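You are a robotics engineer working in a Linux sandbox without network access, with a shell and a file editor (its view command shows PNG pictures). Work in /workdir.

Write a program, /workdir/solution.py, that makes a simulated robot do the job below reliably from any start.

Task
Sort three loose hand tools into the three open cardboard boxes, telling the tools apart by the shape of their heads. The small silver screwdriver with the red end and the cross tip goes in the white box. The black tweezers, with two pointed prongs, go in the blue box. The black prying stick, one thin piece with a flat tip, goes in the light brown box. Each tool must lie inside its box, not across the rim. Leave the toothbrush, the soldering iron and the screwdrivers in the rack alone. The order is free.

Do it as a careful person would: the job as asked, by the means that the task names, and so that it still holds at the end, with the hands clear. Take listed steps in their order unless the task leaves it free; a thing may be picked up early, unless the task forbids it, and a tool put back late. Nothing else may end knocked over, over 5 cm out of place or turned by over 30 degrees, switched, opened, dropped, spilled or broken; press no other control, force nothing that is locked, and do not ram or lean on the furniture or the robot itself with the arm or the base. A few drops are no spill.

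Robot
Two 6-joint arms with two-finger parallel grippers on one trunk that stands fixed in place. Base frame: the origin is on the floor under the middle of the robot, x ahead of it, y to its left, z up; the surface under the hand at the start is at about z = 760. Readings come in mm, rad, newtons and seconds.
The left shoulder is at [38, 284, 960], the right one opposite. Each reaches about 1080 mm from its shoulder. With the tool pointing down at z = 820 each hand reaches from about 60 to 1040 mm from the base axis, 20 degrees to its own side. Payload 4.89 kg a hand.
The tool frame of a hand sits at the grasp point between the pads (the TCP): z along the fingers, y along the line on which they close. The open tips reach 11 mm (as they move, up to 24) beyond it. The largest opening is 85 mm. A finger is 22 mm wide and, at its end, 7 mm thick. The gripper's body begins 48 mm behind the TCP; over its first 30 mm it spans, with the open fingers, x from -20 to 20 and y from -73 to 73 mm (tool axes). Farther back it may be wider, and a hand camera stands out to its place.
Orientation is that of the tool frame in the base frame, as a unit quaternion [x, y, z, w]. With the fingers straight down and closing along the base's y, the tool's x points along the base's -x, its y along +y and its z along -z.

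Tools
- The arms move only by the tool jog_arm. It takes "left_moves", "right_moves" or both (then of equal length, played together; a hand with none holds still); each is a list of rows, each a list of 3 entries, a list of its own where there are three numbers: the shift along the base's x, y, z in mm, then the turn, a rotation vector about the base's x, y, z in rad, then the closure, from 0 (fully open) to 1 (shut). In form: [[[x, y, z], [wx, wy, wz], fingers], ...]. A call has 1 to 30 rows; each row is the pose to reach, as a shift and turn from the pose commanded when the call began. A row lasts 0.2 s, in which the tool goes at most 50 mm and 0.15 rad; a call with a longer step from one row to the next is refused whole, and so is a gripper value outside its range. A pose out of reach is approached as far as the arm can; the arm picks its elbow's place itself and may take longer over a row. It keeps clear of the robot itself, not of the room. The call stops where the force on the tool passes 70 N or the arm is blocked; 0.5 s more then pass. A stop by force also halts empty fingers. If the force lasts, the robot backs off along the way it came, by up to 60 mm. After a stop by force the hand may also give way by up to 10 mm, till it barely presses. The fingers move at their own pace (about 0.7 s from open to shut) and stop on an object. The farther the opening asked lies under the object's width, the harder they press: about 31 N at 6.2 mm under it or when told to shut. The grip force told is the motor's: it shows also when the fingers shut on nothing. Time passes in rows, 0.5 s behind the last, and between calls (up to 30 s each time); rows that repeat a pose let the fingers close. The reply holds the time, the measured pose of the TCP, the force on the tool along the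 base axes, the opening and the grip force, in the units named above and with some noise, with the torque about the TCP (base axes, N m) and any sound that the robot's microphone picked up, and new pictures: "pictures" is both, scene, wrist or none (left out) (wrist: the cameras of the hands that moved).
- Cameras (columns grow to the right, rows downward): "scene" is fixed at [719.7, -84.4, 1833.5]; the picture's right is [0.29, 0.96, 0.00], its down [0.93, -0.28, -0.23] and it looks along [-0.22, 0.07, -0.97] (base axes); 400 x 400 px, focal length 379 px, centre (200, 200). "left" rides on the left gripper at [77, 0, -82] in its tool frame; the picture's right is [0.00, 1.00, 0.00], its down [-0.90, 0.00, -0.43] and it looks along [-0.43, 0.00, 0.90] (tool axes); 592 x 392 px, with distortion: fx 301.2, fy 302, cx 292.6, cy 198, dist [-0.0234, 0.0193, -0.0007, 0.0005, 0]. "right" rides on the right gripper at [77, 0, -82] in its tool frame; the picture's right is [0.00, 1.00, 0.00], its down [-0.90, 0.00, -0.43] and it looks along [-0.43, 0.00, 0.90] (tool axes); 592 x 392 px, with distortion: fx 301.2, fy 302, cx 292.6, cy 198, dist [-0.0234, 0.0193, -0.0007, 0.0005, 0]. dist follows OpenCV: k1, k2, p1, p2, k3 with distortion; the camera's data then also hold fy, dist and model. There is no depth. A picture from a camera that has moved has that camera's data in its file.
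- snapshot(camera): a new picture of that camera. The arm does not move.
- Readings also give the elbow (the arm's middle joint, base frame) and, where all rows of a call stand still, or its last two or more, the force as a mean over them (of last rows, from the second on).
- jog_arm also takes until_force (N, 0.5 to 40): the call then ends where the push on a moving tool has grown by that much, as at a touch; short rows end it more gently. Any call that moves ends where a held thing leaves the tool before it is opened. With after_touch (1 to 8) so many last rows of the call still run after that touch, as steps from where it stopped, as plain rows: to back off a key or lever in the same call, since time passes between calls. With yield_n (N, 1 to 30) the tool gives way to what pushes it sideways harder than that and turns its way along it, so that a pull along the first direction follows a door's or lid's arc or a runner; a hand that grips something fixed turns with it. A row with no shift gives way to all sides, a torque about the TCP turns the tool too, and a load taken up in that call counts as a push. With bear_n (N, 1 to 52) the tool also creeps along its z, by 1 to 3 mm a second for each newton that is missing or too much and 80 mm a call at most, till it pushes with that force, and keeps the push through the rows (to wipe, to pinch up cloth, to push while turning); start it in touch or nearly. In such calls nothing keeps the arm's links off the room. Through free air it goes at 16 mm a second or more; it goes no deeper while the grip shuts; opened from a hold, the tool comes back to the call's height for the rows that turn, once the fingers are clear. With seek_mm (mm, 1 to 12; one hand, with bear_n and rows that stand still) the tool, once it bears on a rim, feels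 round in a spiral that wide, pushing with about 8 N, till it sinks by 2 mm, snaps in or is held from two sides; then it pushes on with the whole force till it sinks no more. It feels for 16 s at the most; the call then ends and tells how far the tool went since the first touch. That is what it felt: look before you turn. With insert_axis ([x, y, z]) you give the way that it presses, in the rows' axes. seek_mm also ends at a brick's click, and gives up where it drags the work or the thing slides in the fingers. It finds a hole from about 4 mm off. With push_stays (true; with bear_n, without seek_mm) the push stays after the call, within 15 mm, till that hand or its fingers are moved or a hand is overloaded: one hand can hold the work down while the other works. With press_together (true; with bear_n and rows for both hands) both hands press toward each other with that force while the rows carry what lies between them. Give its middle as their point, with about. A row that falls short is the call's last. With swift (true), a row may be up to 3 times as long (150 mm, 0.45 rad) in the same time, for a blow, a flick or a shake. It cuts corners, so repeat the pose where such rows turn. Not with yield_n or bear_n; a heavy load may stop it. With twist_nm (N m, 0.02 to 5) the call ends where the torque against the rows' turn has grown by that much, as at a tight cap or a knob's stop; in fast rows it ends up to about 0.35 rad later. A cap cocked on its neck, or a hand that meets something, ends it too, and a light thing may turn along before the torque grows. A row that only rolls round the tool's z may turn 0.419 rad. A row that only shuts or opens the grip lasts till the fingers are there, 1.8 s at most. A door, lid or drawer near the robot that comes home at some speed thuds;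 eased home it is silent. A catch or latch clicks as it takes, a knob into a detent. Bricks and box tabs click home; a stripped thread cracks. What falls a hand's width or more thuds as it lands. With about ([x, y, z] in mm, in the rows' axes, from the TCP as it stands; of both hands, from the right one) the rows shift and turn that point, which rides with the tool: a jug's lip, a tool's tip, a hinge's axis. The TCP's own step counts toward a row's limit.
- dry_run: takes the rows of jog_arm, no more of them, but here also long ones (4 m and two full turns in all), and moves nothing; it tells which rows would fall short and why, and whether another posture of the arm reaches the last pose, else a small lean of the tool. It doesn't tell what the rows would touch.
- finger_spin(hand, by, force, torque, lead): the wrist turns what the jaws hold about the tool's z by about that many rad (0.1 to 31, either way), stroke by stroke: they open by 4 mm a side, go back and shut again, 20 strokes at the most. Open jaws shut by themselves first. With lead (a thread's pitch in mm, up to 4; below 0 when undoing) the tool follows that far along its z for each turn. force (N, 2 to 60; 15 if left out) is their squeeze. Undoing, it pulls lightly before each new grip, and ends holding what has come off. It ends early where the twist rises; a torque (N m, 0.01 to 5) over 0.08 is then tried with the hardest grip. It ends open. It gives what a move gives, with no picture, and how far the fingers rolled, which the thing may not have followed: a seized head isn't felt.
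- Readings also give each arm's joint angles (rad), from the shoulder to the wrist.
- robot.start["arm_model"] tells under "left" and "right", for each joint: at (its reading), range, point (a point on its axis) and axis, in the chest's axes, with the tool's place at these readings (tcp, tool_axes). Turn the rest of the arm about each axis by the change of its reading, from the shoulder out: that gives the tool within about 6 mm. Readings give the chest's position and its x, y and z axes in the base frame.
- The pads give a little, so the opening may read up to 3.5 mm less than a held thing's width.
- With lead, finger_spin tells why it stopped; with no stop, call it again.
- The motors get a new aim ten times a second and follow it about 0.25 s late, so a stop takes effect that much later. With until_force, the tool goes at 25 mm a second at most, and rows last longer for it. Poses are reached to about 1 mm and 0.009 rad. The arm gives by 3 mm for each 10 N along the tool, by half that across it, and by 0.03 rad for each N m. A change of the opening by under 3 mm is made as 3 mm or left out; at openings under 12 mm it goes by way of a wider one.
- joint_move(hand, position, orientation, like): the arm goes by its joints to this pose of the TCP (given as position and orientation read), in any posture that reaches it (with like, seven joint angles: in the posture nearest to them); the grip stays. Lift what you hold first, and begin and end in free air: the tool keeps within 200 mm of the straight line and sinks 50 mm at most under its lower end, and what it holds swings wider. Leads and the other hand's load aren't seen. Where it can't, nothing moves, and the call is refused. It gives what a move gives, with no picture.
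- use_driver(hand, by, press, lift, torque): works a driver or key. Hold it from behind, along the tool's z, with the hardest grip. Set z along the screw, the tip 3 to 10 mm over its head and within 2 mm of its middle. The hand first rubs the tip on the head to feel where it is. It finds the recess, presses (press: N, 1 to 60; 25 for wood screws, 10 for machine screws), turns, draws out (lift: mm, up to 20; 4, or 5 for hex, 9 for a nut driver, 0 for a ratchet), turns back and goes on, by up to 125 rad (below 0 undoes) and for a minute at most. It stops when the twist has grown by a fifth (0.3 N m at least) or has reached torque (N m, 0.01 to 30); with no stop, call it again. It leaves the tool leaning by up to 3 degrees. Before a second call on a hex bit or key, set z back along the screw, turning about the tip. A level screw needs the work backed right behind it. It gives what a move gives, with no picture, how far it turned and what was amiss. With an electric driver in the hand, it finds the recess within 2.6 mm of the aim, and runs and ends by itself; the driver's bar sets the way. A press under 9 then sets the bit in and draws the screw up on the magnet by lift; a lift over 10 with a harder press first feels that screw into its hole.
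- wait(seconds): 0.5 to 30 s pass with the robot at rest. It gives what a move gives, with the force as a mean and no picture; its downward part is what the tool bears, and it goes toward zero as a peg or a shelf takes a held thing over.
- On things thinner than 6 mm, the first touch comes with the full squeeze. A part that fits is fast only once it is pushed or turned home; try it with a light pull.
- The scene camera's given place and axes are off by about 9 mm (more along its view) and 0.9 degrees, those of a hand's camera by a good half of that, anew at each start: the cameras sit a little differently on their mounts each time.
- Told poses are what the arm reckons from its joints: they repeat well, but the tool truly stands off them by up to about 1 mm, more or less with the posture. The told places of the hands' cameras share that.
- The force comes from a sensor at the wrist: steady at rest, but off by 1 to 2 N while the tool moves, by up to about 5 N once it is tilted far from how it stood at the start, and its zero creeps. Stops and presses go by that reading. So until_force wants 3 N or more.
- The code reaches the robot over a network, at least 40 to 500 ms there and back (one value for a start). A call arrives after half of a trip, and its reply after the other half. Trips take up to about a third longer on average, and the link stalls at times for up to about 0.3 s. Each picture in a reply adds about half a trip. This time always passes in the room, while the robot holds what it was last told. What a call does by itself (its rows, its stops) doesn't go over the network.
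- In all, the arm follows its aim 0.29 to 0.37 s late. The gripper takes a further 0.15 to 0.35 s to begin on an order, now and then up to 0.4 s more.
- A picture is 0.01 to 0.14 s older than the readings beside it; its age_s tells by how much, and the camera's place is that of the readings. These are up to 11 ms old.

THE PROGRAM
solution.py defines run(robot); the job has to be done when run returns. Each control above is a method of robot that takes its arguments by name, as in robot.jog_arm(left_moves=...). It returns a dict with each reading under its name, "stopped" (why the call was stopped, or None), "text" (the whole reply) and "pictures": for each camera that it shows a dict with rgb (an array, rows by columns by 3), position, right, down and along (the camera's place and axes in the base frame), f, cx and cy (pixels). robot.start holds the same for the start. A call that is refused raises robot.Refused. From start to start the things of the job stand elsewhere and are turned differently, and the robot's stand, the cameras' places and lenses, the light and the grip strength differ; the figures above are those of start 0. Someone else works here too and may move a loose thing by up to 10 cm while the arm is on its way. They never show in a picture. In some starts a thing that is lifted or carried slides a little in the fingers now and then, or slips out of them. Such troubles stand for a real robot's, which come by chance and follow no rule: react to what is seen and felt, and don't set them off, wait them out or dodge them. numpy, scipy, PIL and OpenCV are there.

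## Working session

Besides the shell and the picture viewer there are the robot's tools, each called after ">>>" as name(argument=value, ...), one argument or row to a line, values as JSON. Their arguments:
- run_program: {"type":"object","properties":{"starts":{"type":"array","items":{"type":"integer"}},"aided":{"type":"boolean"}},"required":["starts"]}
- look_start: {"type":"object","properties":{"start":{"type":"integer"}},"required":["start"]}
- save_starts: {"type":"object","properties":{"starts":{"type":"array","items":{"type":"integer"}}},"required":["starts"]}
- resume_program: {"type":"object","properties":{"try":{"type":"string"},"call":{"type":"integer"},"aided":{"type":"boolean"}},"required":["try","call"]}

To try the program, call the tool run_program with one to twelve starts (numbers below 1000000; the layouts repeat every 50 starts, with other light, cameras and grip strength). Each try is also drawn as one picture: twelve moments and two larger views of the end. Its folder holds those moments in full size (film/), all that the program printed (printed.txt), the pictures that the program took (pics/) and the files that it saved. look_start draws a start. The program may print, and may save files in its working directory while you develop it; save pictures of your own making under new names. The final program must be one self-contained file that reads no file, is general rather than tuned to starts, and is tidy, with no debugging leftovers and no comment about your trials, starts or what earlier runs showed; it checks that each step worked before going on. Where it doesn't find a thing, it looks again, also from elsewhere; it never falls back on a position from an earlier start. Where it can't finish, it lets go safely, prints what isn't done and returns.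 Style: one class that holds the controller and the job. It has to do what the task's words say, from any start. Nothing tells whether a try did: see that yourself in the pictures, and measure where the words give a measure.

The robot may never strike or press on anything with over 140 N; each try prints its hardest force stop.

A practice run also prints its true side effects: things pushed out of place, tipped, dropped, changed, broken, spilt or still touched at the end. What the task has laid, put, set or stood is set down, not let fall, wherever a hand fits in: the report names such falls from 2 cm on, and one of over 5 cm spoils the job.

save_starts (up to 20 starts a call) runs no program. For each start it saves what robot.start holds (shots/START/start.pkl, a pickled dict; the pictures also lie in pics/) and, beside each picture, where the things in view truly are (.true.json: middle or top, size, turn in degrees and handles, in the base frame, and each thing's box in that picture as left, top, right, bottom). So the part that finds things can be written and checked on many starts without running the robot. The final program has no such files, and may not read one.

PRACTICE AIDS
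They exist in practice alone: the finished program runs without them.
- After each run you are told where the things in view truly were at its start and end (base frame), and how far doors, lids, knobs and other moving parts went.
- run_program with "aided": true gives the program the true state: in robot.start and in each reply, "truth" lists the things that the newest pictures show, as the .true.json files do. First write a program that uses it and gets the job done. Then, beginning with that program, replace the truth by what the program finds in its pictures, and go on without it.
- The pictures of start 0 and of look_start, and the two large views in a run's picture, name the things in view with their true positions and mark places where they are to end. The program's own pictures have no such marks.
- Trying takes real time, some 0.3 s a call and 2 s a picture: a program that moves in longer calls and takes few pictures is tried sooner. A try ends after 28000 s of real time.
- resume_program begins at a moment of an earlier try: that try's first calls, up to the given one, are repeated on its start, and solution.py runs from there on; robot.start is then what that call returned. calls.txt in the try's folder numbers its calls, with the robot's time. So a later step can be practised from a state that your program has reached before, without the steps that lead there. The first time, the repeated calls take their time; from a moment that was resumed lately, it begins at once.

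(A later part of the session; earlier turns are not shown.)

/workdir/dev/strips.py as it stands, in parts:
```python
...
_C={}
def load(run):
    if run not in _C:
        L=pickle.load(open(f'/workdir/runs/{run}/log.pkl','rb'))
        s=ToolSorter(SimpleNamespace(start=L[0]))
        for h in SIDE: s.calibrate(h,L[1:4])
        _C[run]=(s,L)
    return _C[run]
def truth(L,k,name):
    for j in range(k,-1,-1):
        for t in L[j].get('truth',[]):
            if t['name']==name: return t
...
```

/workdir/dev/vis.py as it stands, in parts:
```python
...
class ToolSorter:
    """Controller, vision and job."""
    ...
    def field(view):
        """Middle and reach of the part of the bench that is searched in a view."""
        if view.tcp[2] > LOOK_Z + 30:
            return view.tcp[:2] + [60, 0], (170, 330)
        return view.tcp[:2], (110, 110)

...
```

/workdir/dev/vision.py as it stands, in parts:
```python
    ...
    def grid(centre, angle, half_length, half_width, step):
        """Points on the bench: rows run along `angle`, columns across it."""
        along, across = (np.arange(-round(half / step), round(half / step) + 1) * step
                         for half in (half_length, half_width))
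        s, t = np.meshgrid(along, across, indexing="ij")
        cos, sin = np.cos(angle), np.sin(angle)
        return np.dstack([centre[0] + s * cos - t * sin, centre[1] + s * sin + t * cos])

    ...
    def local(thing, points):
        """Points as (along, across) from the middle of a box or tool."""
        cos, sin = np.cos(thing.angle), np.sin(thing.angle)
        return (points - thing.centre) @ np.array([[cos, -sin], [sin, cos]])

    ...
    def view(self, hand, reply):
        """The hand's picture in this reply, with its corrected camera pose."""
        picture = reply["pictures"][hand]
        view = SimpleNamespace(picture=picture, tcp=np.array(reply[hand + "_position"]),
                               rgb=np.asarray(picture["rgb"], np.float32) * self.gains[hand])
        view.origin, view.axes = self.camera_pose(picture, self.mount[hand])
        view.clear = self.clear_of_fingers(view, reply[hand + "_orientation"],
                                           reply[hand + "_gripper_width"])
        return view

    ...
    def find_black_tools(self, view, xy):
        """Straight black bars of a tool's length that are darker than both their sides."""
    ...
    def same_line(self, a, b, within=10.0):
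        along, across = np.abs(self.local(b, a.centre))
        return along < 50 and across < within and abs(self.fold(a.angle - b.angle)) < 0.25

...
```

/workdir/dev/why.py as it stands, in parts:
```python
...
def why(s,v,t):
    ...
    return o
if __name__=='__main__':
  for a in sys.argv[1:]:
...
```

>>> run_program(
  starts=[5,7,8,12],
  aided=true,
)

```text
start 5: the program ran to its end; ended at 1172 s after 442 calls; force stops 0; side effects: none; picture: runs/009_start5/film.png
truly, at the start (base frame, mm): cross screwdriver middle [624.0, -292.0, 766.0], turned 90.0 degrees; display box middle [587.0, -169.0, 772.0], turned -137.0 degrees; tweezers middle [682.0, 502.0, 763.0], turned -174.0 degrees; back glass box middle [628.0, 11.0, 772.0], turned -6.0 degrees; nylon spudger middle [606.0, 378.0, 762.0], turned -73.0 degrees; glass guard box middle [597.0, 182.0, 772.0], turned 8.0 degrees; bit case lid middle [831.0, -215.0, 780.0], turned to -0.0 degrees (shut 0.0, open 110.0); three-wing screwdriver middle [797.0, 222.0, 822.0], turned 90.0 degrees; bit case middle [830.0, -215.0, 769.0], turned 90.0 degrees; flat screwdriver middle [797.0, 198.0, 822.0], turned 90.0 degrees; star screwdriver middle [797.0, 174.0, 822.0], turned 90.0 degrees; solder reel middle [810.0, -320.0, 774.0], turned 110.0 degrees; customer phone middle [835.0, -95.0, 764.0], turned 92.0 degrees; jar lid middle [925.0, -190.0, 832.0], turned 100.0 degrees; bottle cap middle [860.0, 315.0, 872.0], turned 30.0 degrees; tweezers leg middle [683.0, 507.0, 763.0], turned to -0.0 degrees (shut 0.0, open 5.0)
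truly, at the end (base frame, mm): cross screwdriver middle [624.0, -292.0, 766.0], turned 90.0 degrees; display box middle [586.0, -183.0, 772.0], turned -140.0 degrees; tweezers middle [630.0, 10.0, 766.0], turned 174.0 degrees; back glass box middle [628.0, 11.0, 772.0], turned -6.0 degrees; nylon spudger middle [602.0, 386.0, 762.0], turned -72.0 degrees; glass guard box middle [643.0, 253.0, 772.0], turned 9.0 degrees; bottle cap middle [860.0, 315.0, 872.0], turned 30.0 degrees; bottle cap middle [890.0, 395.0, 892.0], turned 30.0 degrees; three-wing screwdriver middle [797.0, 222.0, 822.0], turned 90.0 degrees; soldering iron middle [805.0, 483.0, 798.0], turned 90.0 degrees; flat screwdriver middle [797.0, 198.0, 822.0], turned 90.0 degrees; solder reel middle [810.0, -320.0, 774.0], turned 110.0 degrees; star screwdriver middle [797.0, 174.0, 822.0], turned 90.0 degrees; iron rest middle [805.0, 510.0, 781.0], turned 90.0 degrees; alcohol refill bottle middle [860.0, 315.0, 817.0], turned 30.0 degrees; distilled water bottle middle [890.0, 395.0, 827.0], turned 30.0 degrees
truly, parts that move: bit case lid turns from 0 (shut) to 110 (open) degrees: -0 at the start, -0 to -0 on the way, -0 at the end; tweezers leg turns from 0 (shut) to 5 (open) degrees: -0 at the start, -0 to 5.1 on the way, -0 at the end; soldering dial turns from 0 (shut) to 180 (open) degrees: 0 at the start, 0 to 0 on the way, 0 at the end; bottle side slides from 0 (shut) to 5 (open) mm: -0 at the start, -0 to -0 on the way, -0 at the end; microscope boom turns from 0 (shut) to 40 (open) degrees: -0 at the start, -0 to -0 on the way, -0 at the end

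#14 tw br (-18,-66,7d,t0,z3) rim False; draw; s 2;  boxmove 84
#53 tw br (3,32,2d,t90,z6) rim False; draw; s 2; 
#92 tw br (-6,-73,4d,t90,z6) s 1; 
#118 tw br (1,-57,0d,t90,z6) rim False; draw; s 2; 
#155 tw br (3,64,4d,t169,z5) rim False; draw; rim False; draw; rim False; draw; LOST#208; rim False; draw; rim False; draw; rim False; draw; rim False; draw; rim False; draw; rim False; draw; LOST#291; slip grip 783.9 [676.6, 330.9, 826.7]
s None; end (-23,306,25d,t91,z3)
#314 tw bl (-13,33,0d,t90,z6) LOST#324; s 0; end (-13,33,0d,t90,z6)LOST#334; rim False; draw; 
#356 tw bl (-26,-55,2d,t180,z3) rim False; draw; s 2;  boxmove 12
#392 tw bl (-8,-55,1d,t0,z3) LOST#402; rim False; draw; rim False; draw; s 3;

start 7: the program ran to its end; ended at 865 s after 311 calls; force stops 0; side effects: none; picture: runs/009_start7/film.png
truly, at the start (base frame, mm): cross screwdriver middle [624.0, -392.0, 766.0], turned 90.0 degrees; display box middle [596.0, -269.0, 772.0], turned -166.0 degrees; tweezers middle [690.0, 176.0, 763.0], turned -169.0 degrees; back glass box middle [640.0, -100.0, 772.0], turned -180.0 degrees; nylon spudger middle [662.0, 377.0, 762.0], turned -125.0 degrees; glass guard box middle [596.0, 66.0, 772.0], turned 6.0 degrees; bit case lid middle [831.0, -315.0, 780.0], turned to -0.0 degrees (shut 0.0, open 110.0); bit case middle [830.0, -315.0, 769.0], turned 90.0 degrees; jar lid middle [925.0, -290.0, 832.0], turned 100.0 degrees; customer phone middle [835.0, -195.0, 764.0], turned 92.0 degrees; solder reel middle [810.0, -420.0, 774.0], turned 110.0 degrees; tweezers leg middle [691.0, 181.0, 763.0], turned to -0.0 degrees (shut 0.0, open 5.0); three-wing screwdriver middle [797.0, 122.0, 822.0], turned 90.0 degrees; spout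 cap middle [955.0, -180.0, 867.0], turned 90.0 degrees; customer phone middle [832.0, -108.0, 764.0], turned 88.0 degrees; flat screwdriver middle [797.0, 98.0, 822.0], turned 90.0 degrees
truly, at the end (base frame, mm): cross screwdriver middle [624.0, -392.0, 766.0], turned 90.0 degrees; display box middle [596.0, -269.0, 772.0], turned -166.0 degrees; tweezers middle [642.0, -100.0, 770.0], turned -180.0 degrees; back glass box middle [640.0, -100.0, 772.0], turned -180.0 degrees; nylon spudger middle [662.0, 377.0, 762.0], turned -125.0 degrees; glass guard box middle [596.0, 66.0, 772.0], turned 6.0 degrees; soldering iron middle [805.0, 383.0, 798.0], turned 90.0 degrees; bottle cap middle [890.0, 295.0, 892.0], turned 30.0 degrees; solder reel middle [810.0, -420.0, 774.0], turned 110.0 degrees; iron rest middle [805.0, 410.0, 781.0], turned 90.0 degrees; bottle cap middle [860.0, 215.0, 872.0], turned 30.0 degrees; bit case lid middle [831.0, -315.0, 780.0], turned to -0.0 degrees (shut 0.0, open 110.0); bit case middle [830.0, -315.0, 769.0], turned 90.0 degrees; distilled water bottle middle [890.0, 295.0, 827.0], turned 30.0 degrees; three-wing screwdriver middle [797.0, 122.0, 822.0], turned 90.0 degrees; soldering iron cord middle [804.0, 592.0, 764.0]
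truly, parts that move: bit case lid turns from 0 (shut) to 110 (open) degrees: -0 at the start, -0 to -0 on the way, -0 at the end; tweezers leg turns from 0 (shut) to 5 (open) degrees: -0 at the start, -0 to 5.2 on the way, -0 at the end; soldering dial turns from 0 (shut) to 180 (open) degrees: 0 at the start, 0 to 0 on the way, 0 at the end; bottle side slides from 0 (shut) to 5 (open) mm: -0 at the start, -0 to -0 on the way, -0 at the end; focus knob turns from -180 (shut) to 180 (open) degrees: -2.5 at the start, -2.5 to -2.5 on the way, -2.5 at the end

#15 tw bl (17,-52,0d,t90,z6) LOST#24; rim False; draw; s 2; 
#62 tw bl (14,-96,9d,t180,z3) s 1; 
#92 tw bl (-13,-28,3d,t90,z10) s 0; end (-13,-28,3d,t90,z10)rim False; draw; 
#118 tw br (-21,42,-1d,t90,z10) rim False; draw; s 2; 
#158 tw br (15,-34,-7d,t180,z7) rim False; draw; s 2; 
#198 tw br (-6,-61,-7d,t90,z2) LOST#206; rim False; draw; s 2; 
#243 tw br (-14,55,-2d,t180,z3) rim False; draw; rim False; draw; s 3; 
#294 tw br (-1,75,-8d,t90,z6) s 1;

start 8: the program ran to its end; ended at 987 s after 396 calls; force stops 0; side effects: brown box was pushed out of place; picture: runs/009_start8/film.png
truly, at the start (base frame, mm): cross screwdriver middle [624.0, -342.0, 766.0], turned 90.0 degrees; display box middle [640.0, -200.0, 772.0], turned -180.0 degrees; tweezers middle [712.0, 302.0, 763.0], turned 109.0 degrees; back glass box middle [640.0, -50.0, 772.0], turned -180.0 degrees; nylon spudger middle [590.0, 360.0, 762.0], turned -93.0 degrees; glass guard box middle [648.0, 93.0, 772.0], turned -12.0 degrees; bit case lid middle [831.0, -265.0, 780.0], turned to -0.0 degrees (shut 0.0, open 110.0); bit case middle [830.0, -265.0, 769.0], turned 90.0 degrees; solder reel middle [810.0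, -370.0, 774.0], turned 110.0 degrees; customer phone middle [835.0, -145.0, 764.0], turned 92.0 degrees; jar lid middle [925.0, -240.0, 832.0], turned 100.0 degrees; tweezers leg middle [717.0, 301.0, 763.0], turned to -0.0 degrees (shut 0.0, open 5.0); three-wing screwdriver middle [797.0, 172.0, 822.0], turned 90.0 degrees; bottle cap middle [860.0, 265.0, 872.0], turned 30.0 degrees; flat screwdriver middle [797.0, 148.0, 822.0], turned 90.0 degrees; bottle cap middle [890.0, 345.0, 892.0], turned 30.0 degrees
truly, at the end (base frame, mm): cross screwdriver middle [624.0, -342.0, 766.0], turned 90.0 degrees; display box middle [640.0, -200.0, 772.0], turned -180.0 degrees; tweezers middle [610.0, 58.0, 776.0], turned -178.0 degrees; back glass box middle [640.0, -68.0, 772.0], turned 178.0 degrees; nylon spudger middle [631.0, 38.0, 767.0], turned -4.0 degrees; glass guard box middle [636.0, 29.0, 772.0], turned -2.0 degrees; soldering iron middle [805.0, 433.0, 798.0], turned 90.0 degrees; bottle cap middle [890.0, 345.0, 892.0], turned 30.0 degrees; bottle cap middle [860.0, 265.0, 872.0], turned 30.0 degrees; solder reel middle [810.0, -370.0, 774.0], turned 110.0 degrees; iron rest middle [805.0, 460.0, 781.0], turned 90.0 degrees; three-wing screwdriver middle [797.0, 172.0, 822.0], turned 90.0 degrees; flat screwdriver middle [797.0, 148.0, 822.0], turned 90.0 degrees; distilled water bottle middle [890.0, 345.0, 827.0], turned 30.0 degrees; bit case lid middle [831.0, -265.0, 780.0], turned to -0.0 degrees (shut 0.0, open 110.0); alcohol refill bottle middle [860.0, 265.0, 817.0], turned 30.0 degrees
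truly, parts that move: bit case lid turns from 0 (shut) to 110 (open) degrees: -0 at the start, -0 to -0 on the way, -0 at the end; tweezers leg turns from 0 (shut) to 5 (open) degrees: -0 at the start, -0 to 5.2 on the way, -0 at the end; soldering dial turns from 0 (shut) to 180 (open) degrees: 0 at the start, 0 to 0 on the way, 0 at the end

#14 st br (5,57,4d,t0,z2) LOST#22; rim False; draw; s 2; 
#60 st br (23,58,-3d,t0,z2) rim False; draw; s 2; 
#99 st br (11,-79,2d,t90,z3) s 1; 
#123 st br (16,38,-3d,t90,z7) s 0; end (16,38,-3d,t90,z7)LOST#130; rim False; draw; slip carry 362.7 [639.7, 104.4, 826.9]

#152 st br (-5,9,-2d,t90,z7) s 0; slip carry 388.1 [639.9, 301.4, 827.6]

#163 tw br (-48,187,-41d,t180,z3) s 1; 
#187 tw br (-27,39,-2d,t172,z16) rim False; draw; rim False; draw; rim False; draw; rim False; draw; rim False; draw; LOST#257; rim False; draw; LOST#277; rim False; draw; LOST#298; rim False; draw; rim False; draw; rim False; draw; s None; end (-35,126,4d,t172,z16) boxmove 65rim False; draw; rim False; draw; rim False; draw; rim False; draw; cannot set up tweezers

start 12: the program ran to its end; ended at 812 s after 296 calls; force stops 0; side effects: none; picture: runs/009_start12/film.png
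truly, at the start (base frame, mm): cross screwdriver middle [624.0, -342.0, 766.0], turned 90.0 degrees; display box middle [588.0, -206.0, 772.0], turned 73.0 degrees; tweezers middle [731.0, 284.0, 763.0], turned -107.0 degrees; back glass box middle [582.0, -24.0, 772.0], turned 173.0 degrees; nylon spudger middle [551.0, 485.0, 762.0], turned -159.0 degrees; glass guard box middle [632.0, 126.0, 772.0], turned 175.0 degrees; bottle cap middle [860.0, 265.0, 872.0], turned 30.0 degrees; three-wing screwdriver middle [797.0, 172.0, 822.0], turned 90.0 degrees; bottle cap middle [890.0, 345.0, 892.0], turned 30.0 degrees; tweezers leg middle [728.0, 288.0, 763.0], turned to -0.0 degrees (shut 0.0, open 5.0); flat screwdriver middle [797.0, 148.0, 822.0], turned 90.0 degrees; star screwdriver middle [797.0, 124.0, 822.0], turned 90.0 degrees; alcohol refill bottle middle [860.0, 265.0, 817.0], turned 30.0 degrees; bit case lid middle [831.0, -265.0, 780.0], turned to -0.0 degrees (shut 0.0, open 110.0); distilled water bottle middle [890.0, 345.0, 827.0], turned 30.0 degrees; bit case middle [830.0, -265.0, 769.0], turned 90.0 degrees
truly, at the end (base frame, mm): cross screwdriver middle [586.0, -213.0, 770.0], turned -17.0 degrees; display box middle [589.0, -206.0, 772.0], turned 73.0 degrees; tweezers middle [579.0, -21.0, 767.0], turned 173.0 degrees; back glass box middle [582.0, -24.0, 772.0], turned 173.0 degrees; nylon spudger middle [632.0, 126.0, 767.0], turned 174.0 degrees; glass guard box middle [632.0, 125.0, 772.0], turned 175.0 degrees; soldering iron middle [805.0, 433.0, 798.0], turned 90.0 degrees; bottle cap middle [890.0, 345.0, 892.0], turned 30.0 degrees; bottle cap middle [860.0, 265.0, 872.0], turned 30.0 degrees; solder reel middle [810.0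, -370.0, 774.0], turned 110.0 degrees; iron rest middle [805.0, 460.0, 781.0], turned 90.0 degrees; three-wing screwdriver middle [797.0, 172.0, 822.0], turned 90.0 degrees; flat screwdriver middle [797.0, 148.0, 822.0], turned 90.0 degrees; bit case lid middle [831.0, -265.0, 780.0], turned to -0.0 degrees (shut 0.0, open 110.0); distilled water bottle middle [890.0, 345.0, 827.0], turned 30.0 degrees; alcohol refill bottle middle [860.0, 265.0, 817.0], turned 30.0 degrees
truly, parts that move: tweezers leg turns from 0 (shut) to 5 (open) degrees: -0 at the start, -0 to 5.2 on the way, -0 at the end; bit case lid turns from 0 (shut) to 110 (open) degrees: -0 at the start, -0 to -0 on the way, -0 at the end; bottle side slides from 0 (shut) to 5 (open) mm: -0 at the start, -0 to -0 on the way, -0 at the end; soldering dial turns from 0 (shut) to 180 (open) degrees: 0 at the start, 0 to 0 on the way, 0 at the end

#15 sc wh (-14,-60,0d,t91,z6) rim False; draw; s 2; 
#52 sc wh (-5,-72,20d,t91,z6) s 1; 
#78 sc wh (-9,-26,-14d,t91,z10) s 0; end (-9,-26,-14d,t91,z10)rim False; draw; 
#105 sc wh (-2,-61,-4d,t91,z6) rim False; draw; s 2; 
#143 st br (29,-57,1d,t0,z2) LOST#151; rim False; draw; s 2; 
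#190 st br (-19,42,0d,t90,z7) rim False; draw; s 2; 
#226 tw bl (-6,-68,3d,t90,z2) s 1; 
#250 tw bl (2,26,6d,t90,z10) s 0; end (2,26,6d,t90,z10)unconfirmed; rim False; draw; 
#279 tw bl (15,80,5d,t180,z3) s 1;
```

```bash
cd /workdir && python3 - <<'E'
import pickle,numpy as np
L=pickle.load(open('runs/009_start5/log.pkl','rb')); last=None
for k,l in enumerate(L[:60]):
    for t in l.get('truth',[]):
        if t['name']=='glass guard box':
            if last is None or np.linalg.norm(np.subtract(t['centre'],last[1]))>3: print(k,l['tag'],l['t'],l['left_position'],t['centre'],t['yaw'],'prev seen',last and last[0])
            last=(k,t['centre'])
E
python3 dev/why.py 009_start5:t:204,287,316,330,394 009_start7:t:17,200 009_start8:s:16,126 009_start12:s:145; python3 dev/strips.py /tmp/b.png 009_start5:t:157,204,287,316,394 009_start7:t:17,200 009_start8:s:16,126 009_start12:s:145 009_start8:t:189,253
```

```text
0 start 0.0 [550.8, 303.4, 1001.1] [597.0, 182.0, 772.0] 8.0 prev seen None
18 pick_from_rim 55.2 [633.7, 129.0, 812.7] [642.0, 254.0, 772.0] 9.0 prev seen 17
009_start5 204 -> None level 0.99 len 130.0 width 6.5 crooked 1.09 dark 0.80
009_start5 287 -> tweezers level 0.95 len 131.0 width 7.5 crooked 0.31 dark 0.71 forks [-0.82 -0.46] tapers [0.77 1.01] tint 0.14
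009_start5 316 -> tweezers level 0.94 len 120.0 width 5.0 crooked 0.14 dark 0.48 forks [-0.97 -0.96] tapers [0.75 0.76] tint 0.05
009_start5 330 -> None level 0.54 len 123.0 width 5.0 crooked 1.47 dark 0.15
009_start5 394 -> None level 2.52 len 150.5 width 4.0 crooked 0.94 dark 1.96Traceback (most recent call last):
  File "/workdir/dev/why.py", line 23, in <module>
    h=list(L[k]['pictures'])[0]; print(run,k,why(s,s.view(h,L[k]),truth(L,k,name)))
      ~~~~~~~~~~~~~~~~~~~~~~^^^
IndexError: list index out of range
```

View /tmp/b.png

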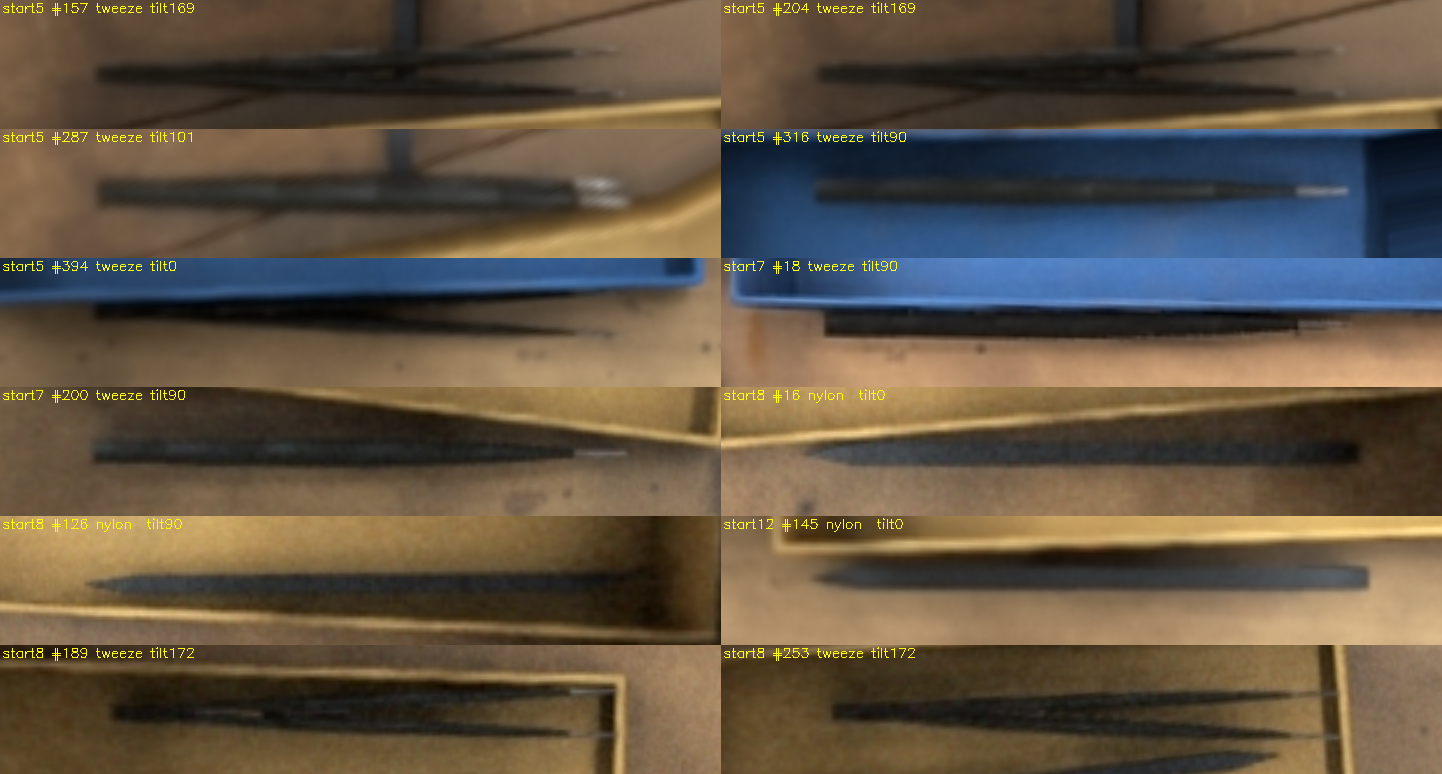

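```bash
cd /workdir && cat > dev/ds.py <<'E'
"""ds.py globs : cache all distinct open-hand views with the truth of the tools in /workdir/dev/ds/"""
import sys,glob,os
sys.path.insert(0,'/workdir/dev')
from strips import *
import strips
from multiprocessing import Pool
def one(run):
    f=f'/workdir/dev/ds/{run}.pkl'
    if os.path.exists(f): return
    s,L=load(run); out=[]; seen=set()
    for k,l in enumerate(L):
        if k==0 or not l.get('pictures') or 'truth' not in l or l['tag'] in('_main','carry','deliver'): continue
        for h in l['pictures']:
            if h=='scene' or l[h+'_gripper_width']<28: continue
            T={n:truth(L,k,n) for n in('tweezers','nylon spudger','cross screwdriver')}
            v=s.view(h,l); key=(h,tuple(np.round(v.tcp/10)),round(l[h+'_orientation'][0],1),str([t and np.round(np.array(t['centre'])/4).tolist() for t in T.values() if t and np.linalg.norm(np.subtract(t['centre'],v.tcp)[:2])<300]))
            if key in seen: continue
            seen.add(key)
            v.picture={a:b for a,b in v.picture.items() if a!='rgb'}; v.rgb=v.rgb.astype(np.float16)
            out.append((run,k,v,T,[t['name'] for t in l['truth']]))
    pickle.dump(out,open(f,'wb')); strips._C.clear()
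if __name__=='__main__':
    os.makedirs('/workdir/dev/ds',exist_ok=True)
    runs=[os.path.basename(r) for a in sys.argv[1:] for r in sorted(glob.glob('/workdir/runs/'+a)) if os.path.exists(r+'/log.pkl')]
    Pool(2).map(one,runs,1)
E
cat > dev/t6.py <<'E'
"""black tool detector on the cached views"""
import sys,glob,os,collections
sys.path.insert(0,'/workdir/dev')
from strips import *
from why import why
from multiprocessing import Pool
K={'tweezers':'tweezers','nylon spudger':'stick'}
def one(f):
    s=ToolSorter(SimpleNamespace(start=None)); out=[]
    for run,k,v,T,names in pickle.load(open(f,'rb')):
        v.rgb=v.rgb.astype(np.float32); c,r=s.field(v)
        if v.tcp[2]<900: r=(15,15)
        found=s.find_black_tools(v,s.grid(c,0,r[0]+75,r[1]+75,1.5)); used=set()
        for n in K:
            t=T[n]
            if not t: continue
            th=SimpleNamespace(centre=np.array(t['centre'][:2]),angle=np.radians(t['yaw']))
            m=[x for x in found if s.same_line(x,th,16)]; used|={id(x) for x in m}
            al,ac=abs(s.local(th,v.tcp[:2]))
            z=('far' if (abs(th.centre-c)<[120,220]).all() else None) if v.tcp[2]>960 else None if al>25 or ac>14 else 'near' if v.tcp[2]<900 else 'look'
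            if not z or n not in names: continue
            m=max(m,key=s.trust,default=None)
            res='miss' if not m else 'wrong' if m.kind!=K[n] else 'off' if z!='far' and abs(s.local(th,m.centre)[1])>3.5 else 'ok'
            out.append((z,res,run,k,n[:5],t['tilt'],why(s,v,t) if res!='ok' and z=='look' else '',m and m.score*(1 if m.kind=='stick' or m.debug[1]>-.35 else 2)))
        for x in found:
            if id(x) not in used and x.whole: out.append(('false','false',run,k,x.kind,int(v.tcp[2]),f'{np.round(x.centre)} {x.score:.2f} {np.round(x.debug,2)}',x.score))
    return out
if __name__=='__main__':
    R=sum(Pool(2).map(one,sorted(glob.glob('/workdir/dev/ds/*.pkl')),1),[]); pickle.dump(R,open('/tmp/t6.pkl','wb'))
    print(sorted(collections.Counter(r[:2] for r in R).items()))
    for z in('far','look','near'): print(z,np.round(np.percentile([r[7] for r in R if r[:2]==(z,'ok')],[0,2,10,50]),2))
    for r in [r for r in R if r[0]=='look' and r[1]!='ok'][:22]+[r for r in R if r[0]=='false'][:12]: print(r[1],r[2][2:],*r[3:7])
E
python3 dev/ds.py '00[4-9]_start*'; time python3 dev/t6.py
```

```text
[(('false', 'false'), 3), (('far', 'miss'), 26), (('far', 'ok'), 194), (('far', 'wrong'), 5), (('look', 'miss'), 17), (('look', 'off'), 5), (('look', 'ok'), 248), (('look', 'wrong'), 13), (('near', 'miss'), 3), (('near', 'off'), 1), (('near', 'ok'), 82), (('near', 'wrong'), 7)]
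far [0.83 0.94 1.09 1.33]
look [0.72 0.97 1.13 1.55]
near [0.91 1.01 1.09 1.41]
off 6_start10 55 tweez 0 -> tweezers level 1.84 len 105.5 width 7.0 crooked 0.11 dark 1.15 forks [-0.89  0.44] tapers [0.57 1.39] tint 0.12
off 6_start17 48 tweez 0 -> tweezers level 1.90 len 113.5 width 7.0 crooked 0.23 dark 1.31 forks [-0.95  0.68] tapers [0.55 0.82] tint 0.09
off 6_start19 19 tweez 0 -> tweezers level 1.63 len 119.5 width 7.0 crooked 0.14 dark 0.92 forks [-0.79  0.3 ] tapers [0.79 1.65] tint 0.25
off 7_start0 39 tweez 0 -> tweezers level 1.70 len 124.5 width 8.0 crooked 0.42 dark 1.62 forks [-0.88 -0.11] tapers [0.7  0.54] tint 0.47
miss 8_start2 39 tweez 180 -> None level 2.05 len 121.5 width 7.5 crooked 1.05 dark 2.06 forks [-0.72 -0.4 ] tapers [0.64 0.8 ] tint 1.28
miss 8_start2 54 tweez 180 -> None level 2.31 len 120.0 width 8.5 crooked 0.56 dark 2.24 forks [-0.82  0.14] tapers [0.62 0.91] tint 1.14
miss 8_start2 83 tweez 180 -> None level 2.27 len 122.5 width 7.0 crooked 0.84 dark 2.19 forks [-0.75  0.08] tapers [0.63 0.88] tint 1.05
wrong 9_start12 145 nylon 0 -> tweezers level 1.62 len 128.0 width 9.5 crooked 0.42 dark 1.15 forks [-0.95 -0.41] tapers [0.8  1.01] tint 0.02
wrong 9_start12 152 nylon 0 -> tweezers level 1.62 len 131.0 width 9.5 crooked 0.43 dark 1.10 forks [-0.98 -0.39] tapers [0.79 0.97] tint 0.03
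miss 9_start5 170 tweez 169 -> None level 0.95 len 129.5 width 6.5 crooked 0.91 dark 0.80
miss 9_start5 207 tweez 169 -> None level 0.95 len 130.0 width 6.5 crooked 0.85 dark 0.85
miss 9_start5 209 tweez 169 -> None level 0.94 len 133.5 width 6.5 crooked 1.00 dark 0.82
wrong 9_start5 285 tweez 101 -> stick level 0.89 len 133.0 width 7.0 crooked 0.30 dark 0.80 forks [-0.72 -0.84] tapers [0.91 0.92] tint 0.16
wrong 9_start5 288 tweez 101 -> stick level 0.89 len 133.5 width 7.0 crooked 0.27 dark 0.77 forks [-0.78 -0.85] tapers [0.94 0.91] tint 0.15
wrong 9_start5 290 tweez 101 -> stick level 0.89 len 133.5 width 6.5 crooked 0.25 dark 0.74 forks [-0.75 -0.89] tapers [0.85 0.89] tint 0.14
wrong 9_start5 292 tweez 101 -> stick level 0.91 len 131.5 width 7.0 crooked 0.33 dark 0.78 forks [-0.74 -0.83] tapers [0.9  0.88] tint 0.14
wrong 9_start5 300 tweez 91 -> stick level 0.87 len 132.0 width 6.5 crooked 0.39 dark 0.58 forks [-0.83 -0.88] tapers [1.02 0.86] tint 0.11
miss 9_start5 317 tweez 90 -> None level 0.57 len 121.5 width 4.5 crooked 0.34 dark 0.06
miss 9_start5 319 tweez 90 -> None level 0.54 len 119.5 width 4.5 crooked 1.23 dark 0.13
miss 9_start5 327 tweez 90 -> None level 0.54 len 123.0 width 5.0 crooked 1.45 dark 0.17
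miss 9_start5 330 tweez 90 -> None level 0.54 len 123.0 width 5.0 crooked 1.47 dark 0.15
miss 9_start5 394 tweez 0 -> None level 2.52 len 150.0 width 4.0 crooked 0.83 dark 1.96
false 7_start0 108 tweezers 1080 [819. -75.] 0.49 [ 1.01e+02 -8.80e-01  5.20e-01  1.00e-02]
false 7_start0 116 stick 1080 [617.  53.] 1.31 [120.5   -0.7    0.92   0.17]
false 9_start8 127 tweezers 1080 [836. -31.] 0.51 [ 1.34e+02 -8.70e-01  6.00e-01  1.00e-02]
real	1m25.602s
user	2m32.430s
sys	0m5.032s
```

```bash
cd /workdir && wc -l dev/head.py dev/motion.py dev/vision.py dev/job.py && cat dev/head.py dev/motion.py
```

```text
   66 dev/head.py
   90 dev/motion.py
  426 dev/vision.py
  363 dev/job.py
  945 total
"""Sort a screwdriver, tweezers and a prying stick into three cardboard boxes.

Lengths are in mm, angles in rad, places in the base frame. The hands always point
straight down; a hand's heading is the direction in which its camera looks.
"""
import itertools
from types import SimpleNamespace

import cv2
import numpy as np
from scipy.optimize import least_squares, minimize
from scipy.spatial.transform import Rotation

# The job, in the order in which it is done: each tool and the colour of its box.
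JOB = {"screwdriver": "white", "tweezers": "blue", "stick": "brown"}

# Bench and boxes.
BENCH = 760.0
BOX_HALF = np.array([93.5, 48.5])
BOX_HEIGHT, BOX_WALL, BOX_FLOOR = 25.0, 3.0, 4.0

# Colours as (warmth, yellowness), see ToolSorter.colour; the wood sets the white balance.
WOOD = np.array([0.55, 0.03])
BOX_COLOUR = {"white": np.array([0.02, 0.0]), "blue": np.array([-0.88, 0.04]),
              "brown": np.array([0.73, 0.14])}

# Tools: length, greatest width, and the best place to hold them (from the middle, to the head).
LENGTH = {"screwdriver": 113.0, "tweezers": 132.0, "stick": 141.0}
WIDTH = {"screwdriver": 12.5, "tweezers": 9.0, "stick": 6.0}
HOLD_RANGE = {"screwdriver": (-40, 10), "tweezers": (-44, 20), "stick": (-44, 44)}
HOLD_AT = {"screwdriver": -13.0, "tweezers": 0.0, "stick": 0.0}
CAP_TO_MIDDLE = 53.0
TWEEZER_TIPS = 12.0

# Gripper.
FULL_OPENING = 85.0
TIP_REACH = 24.0
FINGER_HALF_WIDTH, FINGER_THICKNESS = 11.0, 12.0
TOUCH_N = 3.5
MAX_ROWS = 30
FAST, GENTLE, LIFT, CREEP = 44.0, 25.0, 12.0, 4.5  # mm per row
TURN_STEP = 0.135
SIDE = {"left": 1.0, "right": -1.0}
POINTING_DOWN = Rotation.from_quat([0.0, 1.0, 0.0, 0.0])

# Heights of the TCP.
SURVEY_Z = BENCH + 320.0
LOOK_Z = BENCH + 175.0
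RIM_Z = BENCH + TIP_REACH + BOX_HEIGHT
CARRY_Z = RIM_Z + 18.0


class ToolSorter:
    """Controller, vision and job."""

    def __init__(self, robot):
        self.robot = robot
        self.reply = robot.start
        self.closure = {hand: 0.0 for hand in SIDE}
        self.mount = {hand: np.zeros(6) for hand in SIDE}
        self.gains = {hand: np.ones(3, np.float32) for hand in SIDE}
        self.boxes = {}
        self.tools = {}
        self.blocked = []  # places where the hand met something on its way down
        self.unconfirmed = None  # the last tool that the look just before the grip did not show

    # ------------------------------------------------------------------ moving

    def position(self, hand):
        return np.array(self.reply[hand + "_position"])

    def heading(self, hand):
        turn = Rotation.from_quat(self.reply[hand + "_orientation"]) * POINTING_DOWN.inv()
        return turn.as_euler("zyx")[0]

    def opening(self, hand):
        return self.reply[hand + "_gripper_width"]

    def holding(self, hand):
        return self.closure[hand] == 1.0 and self.opening(hand) > 1.2

    def move(self, goals, pace=FAST, rest=0, picture=False, **options):
        """Move hands in straight lines to their (position, heading); False if stopped early."""
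        starts = {hand: (self.position(hand), self.heading(hand)) for hand in goals}
        steps = max(max(np.linalg.norm(goal - starts[hand][0]) / pace,
                        abs(heading - starts[hand][1]) / TURN_STEP)
                    for hand, (goal, heading) in goals.items())
        steps = max(int(np.ceil(steps)), 1)
        shares = [(k + 0.5) / steps for k in range(steps)] + [1.0] * (1 + rest)
        while shares:
            now, shares = shares[:MAX_ROWS], shares[MAX_ROWS:]
            rows = {hand + "_moves": [self.row(hand, starts[hand], goals[hand], share) for share in now]
                    for hand in goals}
            if picture and not shares:
                rows["pictures"] = "wrist"
            self.reply = self.robot.jog_arm(**rows, **options)
            if self.reply["stopped"]:
                return False
        return True

    def row(self, hand, start, goal, share):
        position, heading = (a + share * (np.asarray(b) - a) for a, b in zip(start, goal))
        turn = (Rotation.from_rotvec([0, 0, heading]) * POINTING_DOWN
                * Rotation.from_quat(self.reply[hand + "_orientation"]).inv())
        return [(position - self.position(hand)).tolist(), turn.as_rotvec().tolist(), self.closure[hand]]

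    def move_hand(self, hand, place, height, heading, **options):
        return self.move({hand: (np.array([*place, height]), heading)}, **options)

    def move_to_height(self, hand, height, **options):
        return self.move_hand(hand, self.position(hand)[:2], height, self.heading(hand), **options)

    def feel_down(self, hand, place, height, heading, force=TOUCH_N, **options):
        """Creep toward a pose; True if something was touched on the way."""
        return not self.move_hand(hand, place, height, heading, pace=CREEP, until_force=force, **options)

    @staticmethod
    def closure_for(opening):
        return float(np.clip(1 - opening / FULL_OPENING, 0, 1))

    def set_fingers(self, hand, opening, rise=0.0):
        self.closure[hand] = self.closure_for(opening)
        self.move_to_height(hand, self.position(hand)[2] + rise, rest=4)

    def rise(self, hand):
        """Set down what the hand holds, and bring it straight up, clear of everything."""
        self.let_go(hand)
        if self.position(hand)[2] < LOOK_Z - 10:
            self.move_to_height(hand, LOOK_Z, pace=GENTLE)

    def park(self, hand):
        place = np.array([560.0, 400.0 * SIDE[hand], SURVEY_Z])
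        if np.linalg.norm(self.position(hand) - place) > 10:
            self.rise(hand)
            self.closure[hand] = 0.0
            self.move({hand: (place, 0.0)})

    def camera_view(self, hand):
        """The view of the last reply; where that has no picture, of a new one."""
        if hand not in (self.reply.get("pictures") or {}):
            self.reply = {**self.reply, "pictures": self.robot.snapshot(camera=hand)["pictures"]}
        return self.view(hand, self.reply)

    def look(self, hand, place, height, heading):
        """Take a picture with an empty, open hand over a place, the other hand out of the way."""
        self.park("right" if hand == "left" else "left")
        self.rise(hand)
        rest = 2 if self.closure[hand] == 0.0 else 4
        self.closure[hand] = 0.0
        self.move_hand(hand, place, height, heading, rest=rest, picture=True)
        return self.camera_view(hand)

    @staticmethod
    def hand_for(*places):
        return "left" if np.mean([place[1] for place in places]) > -100 else "right"
```

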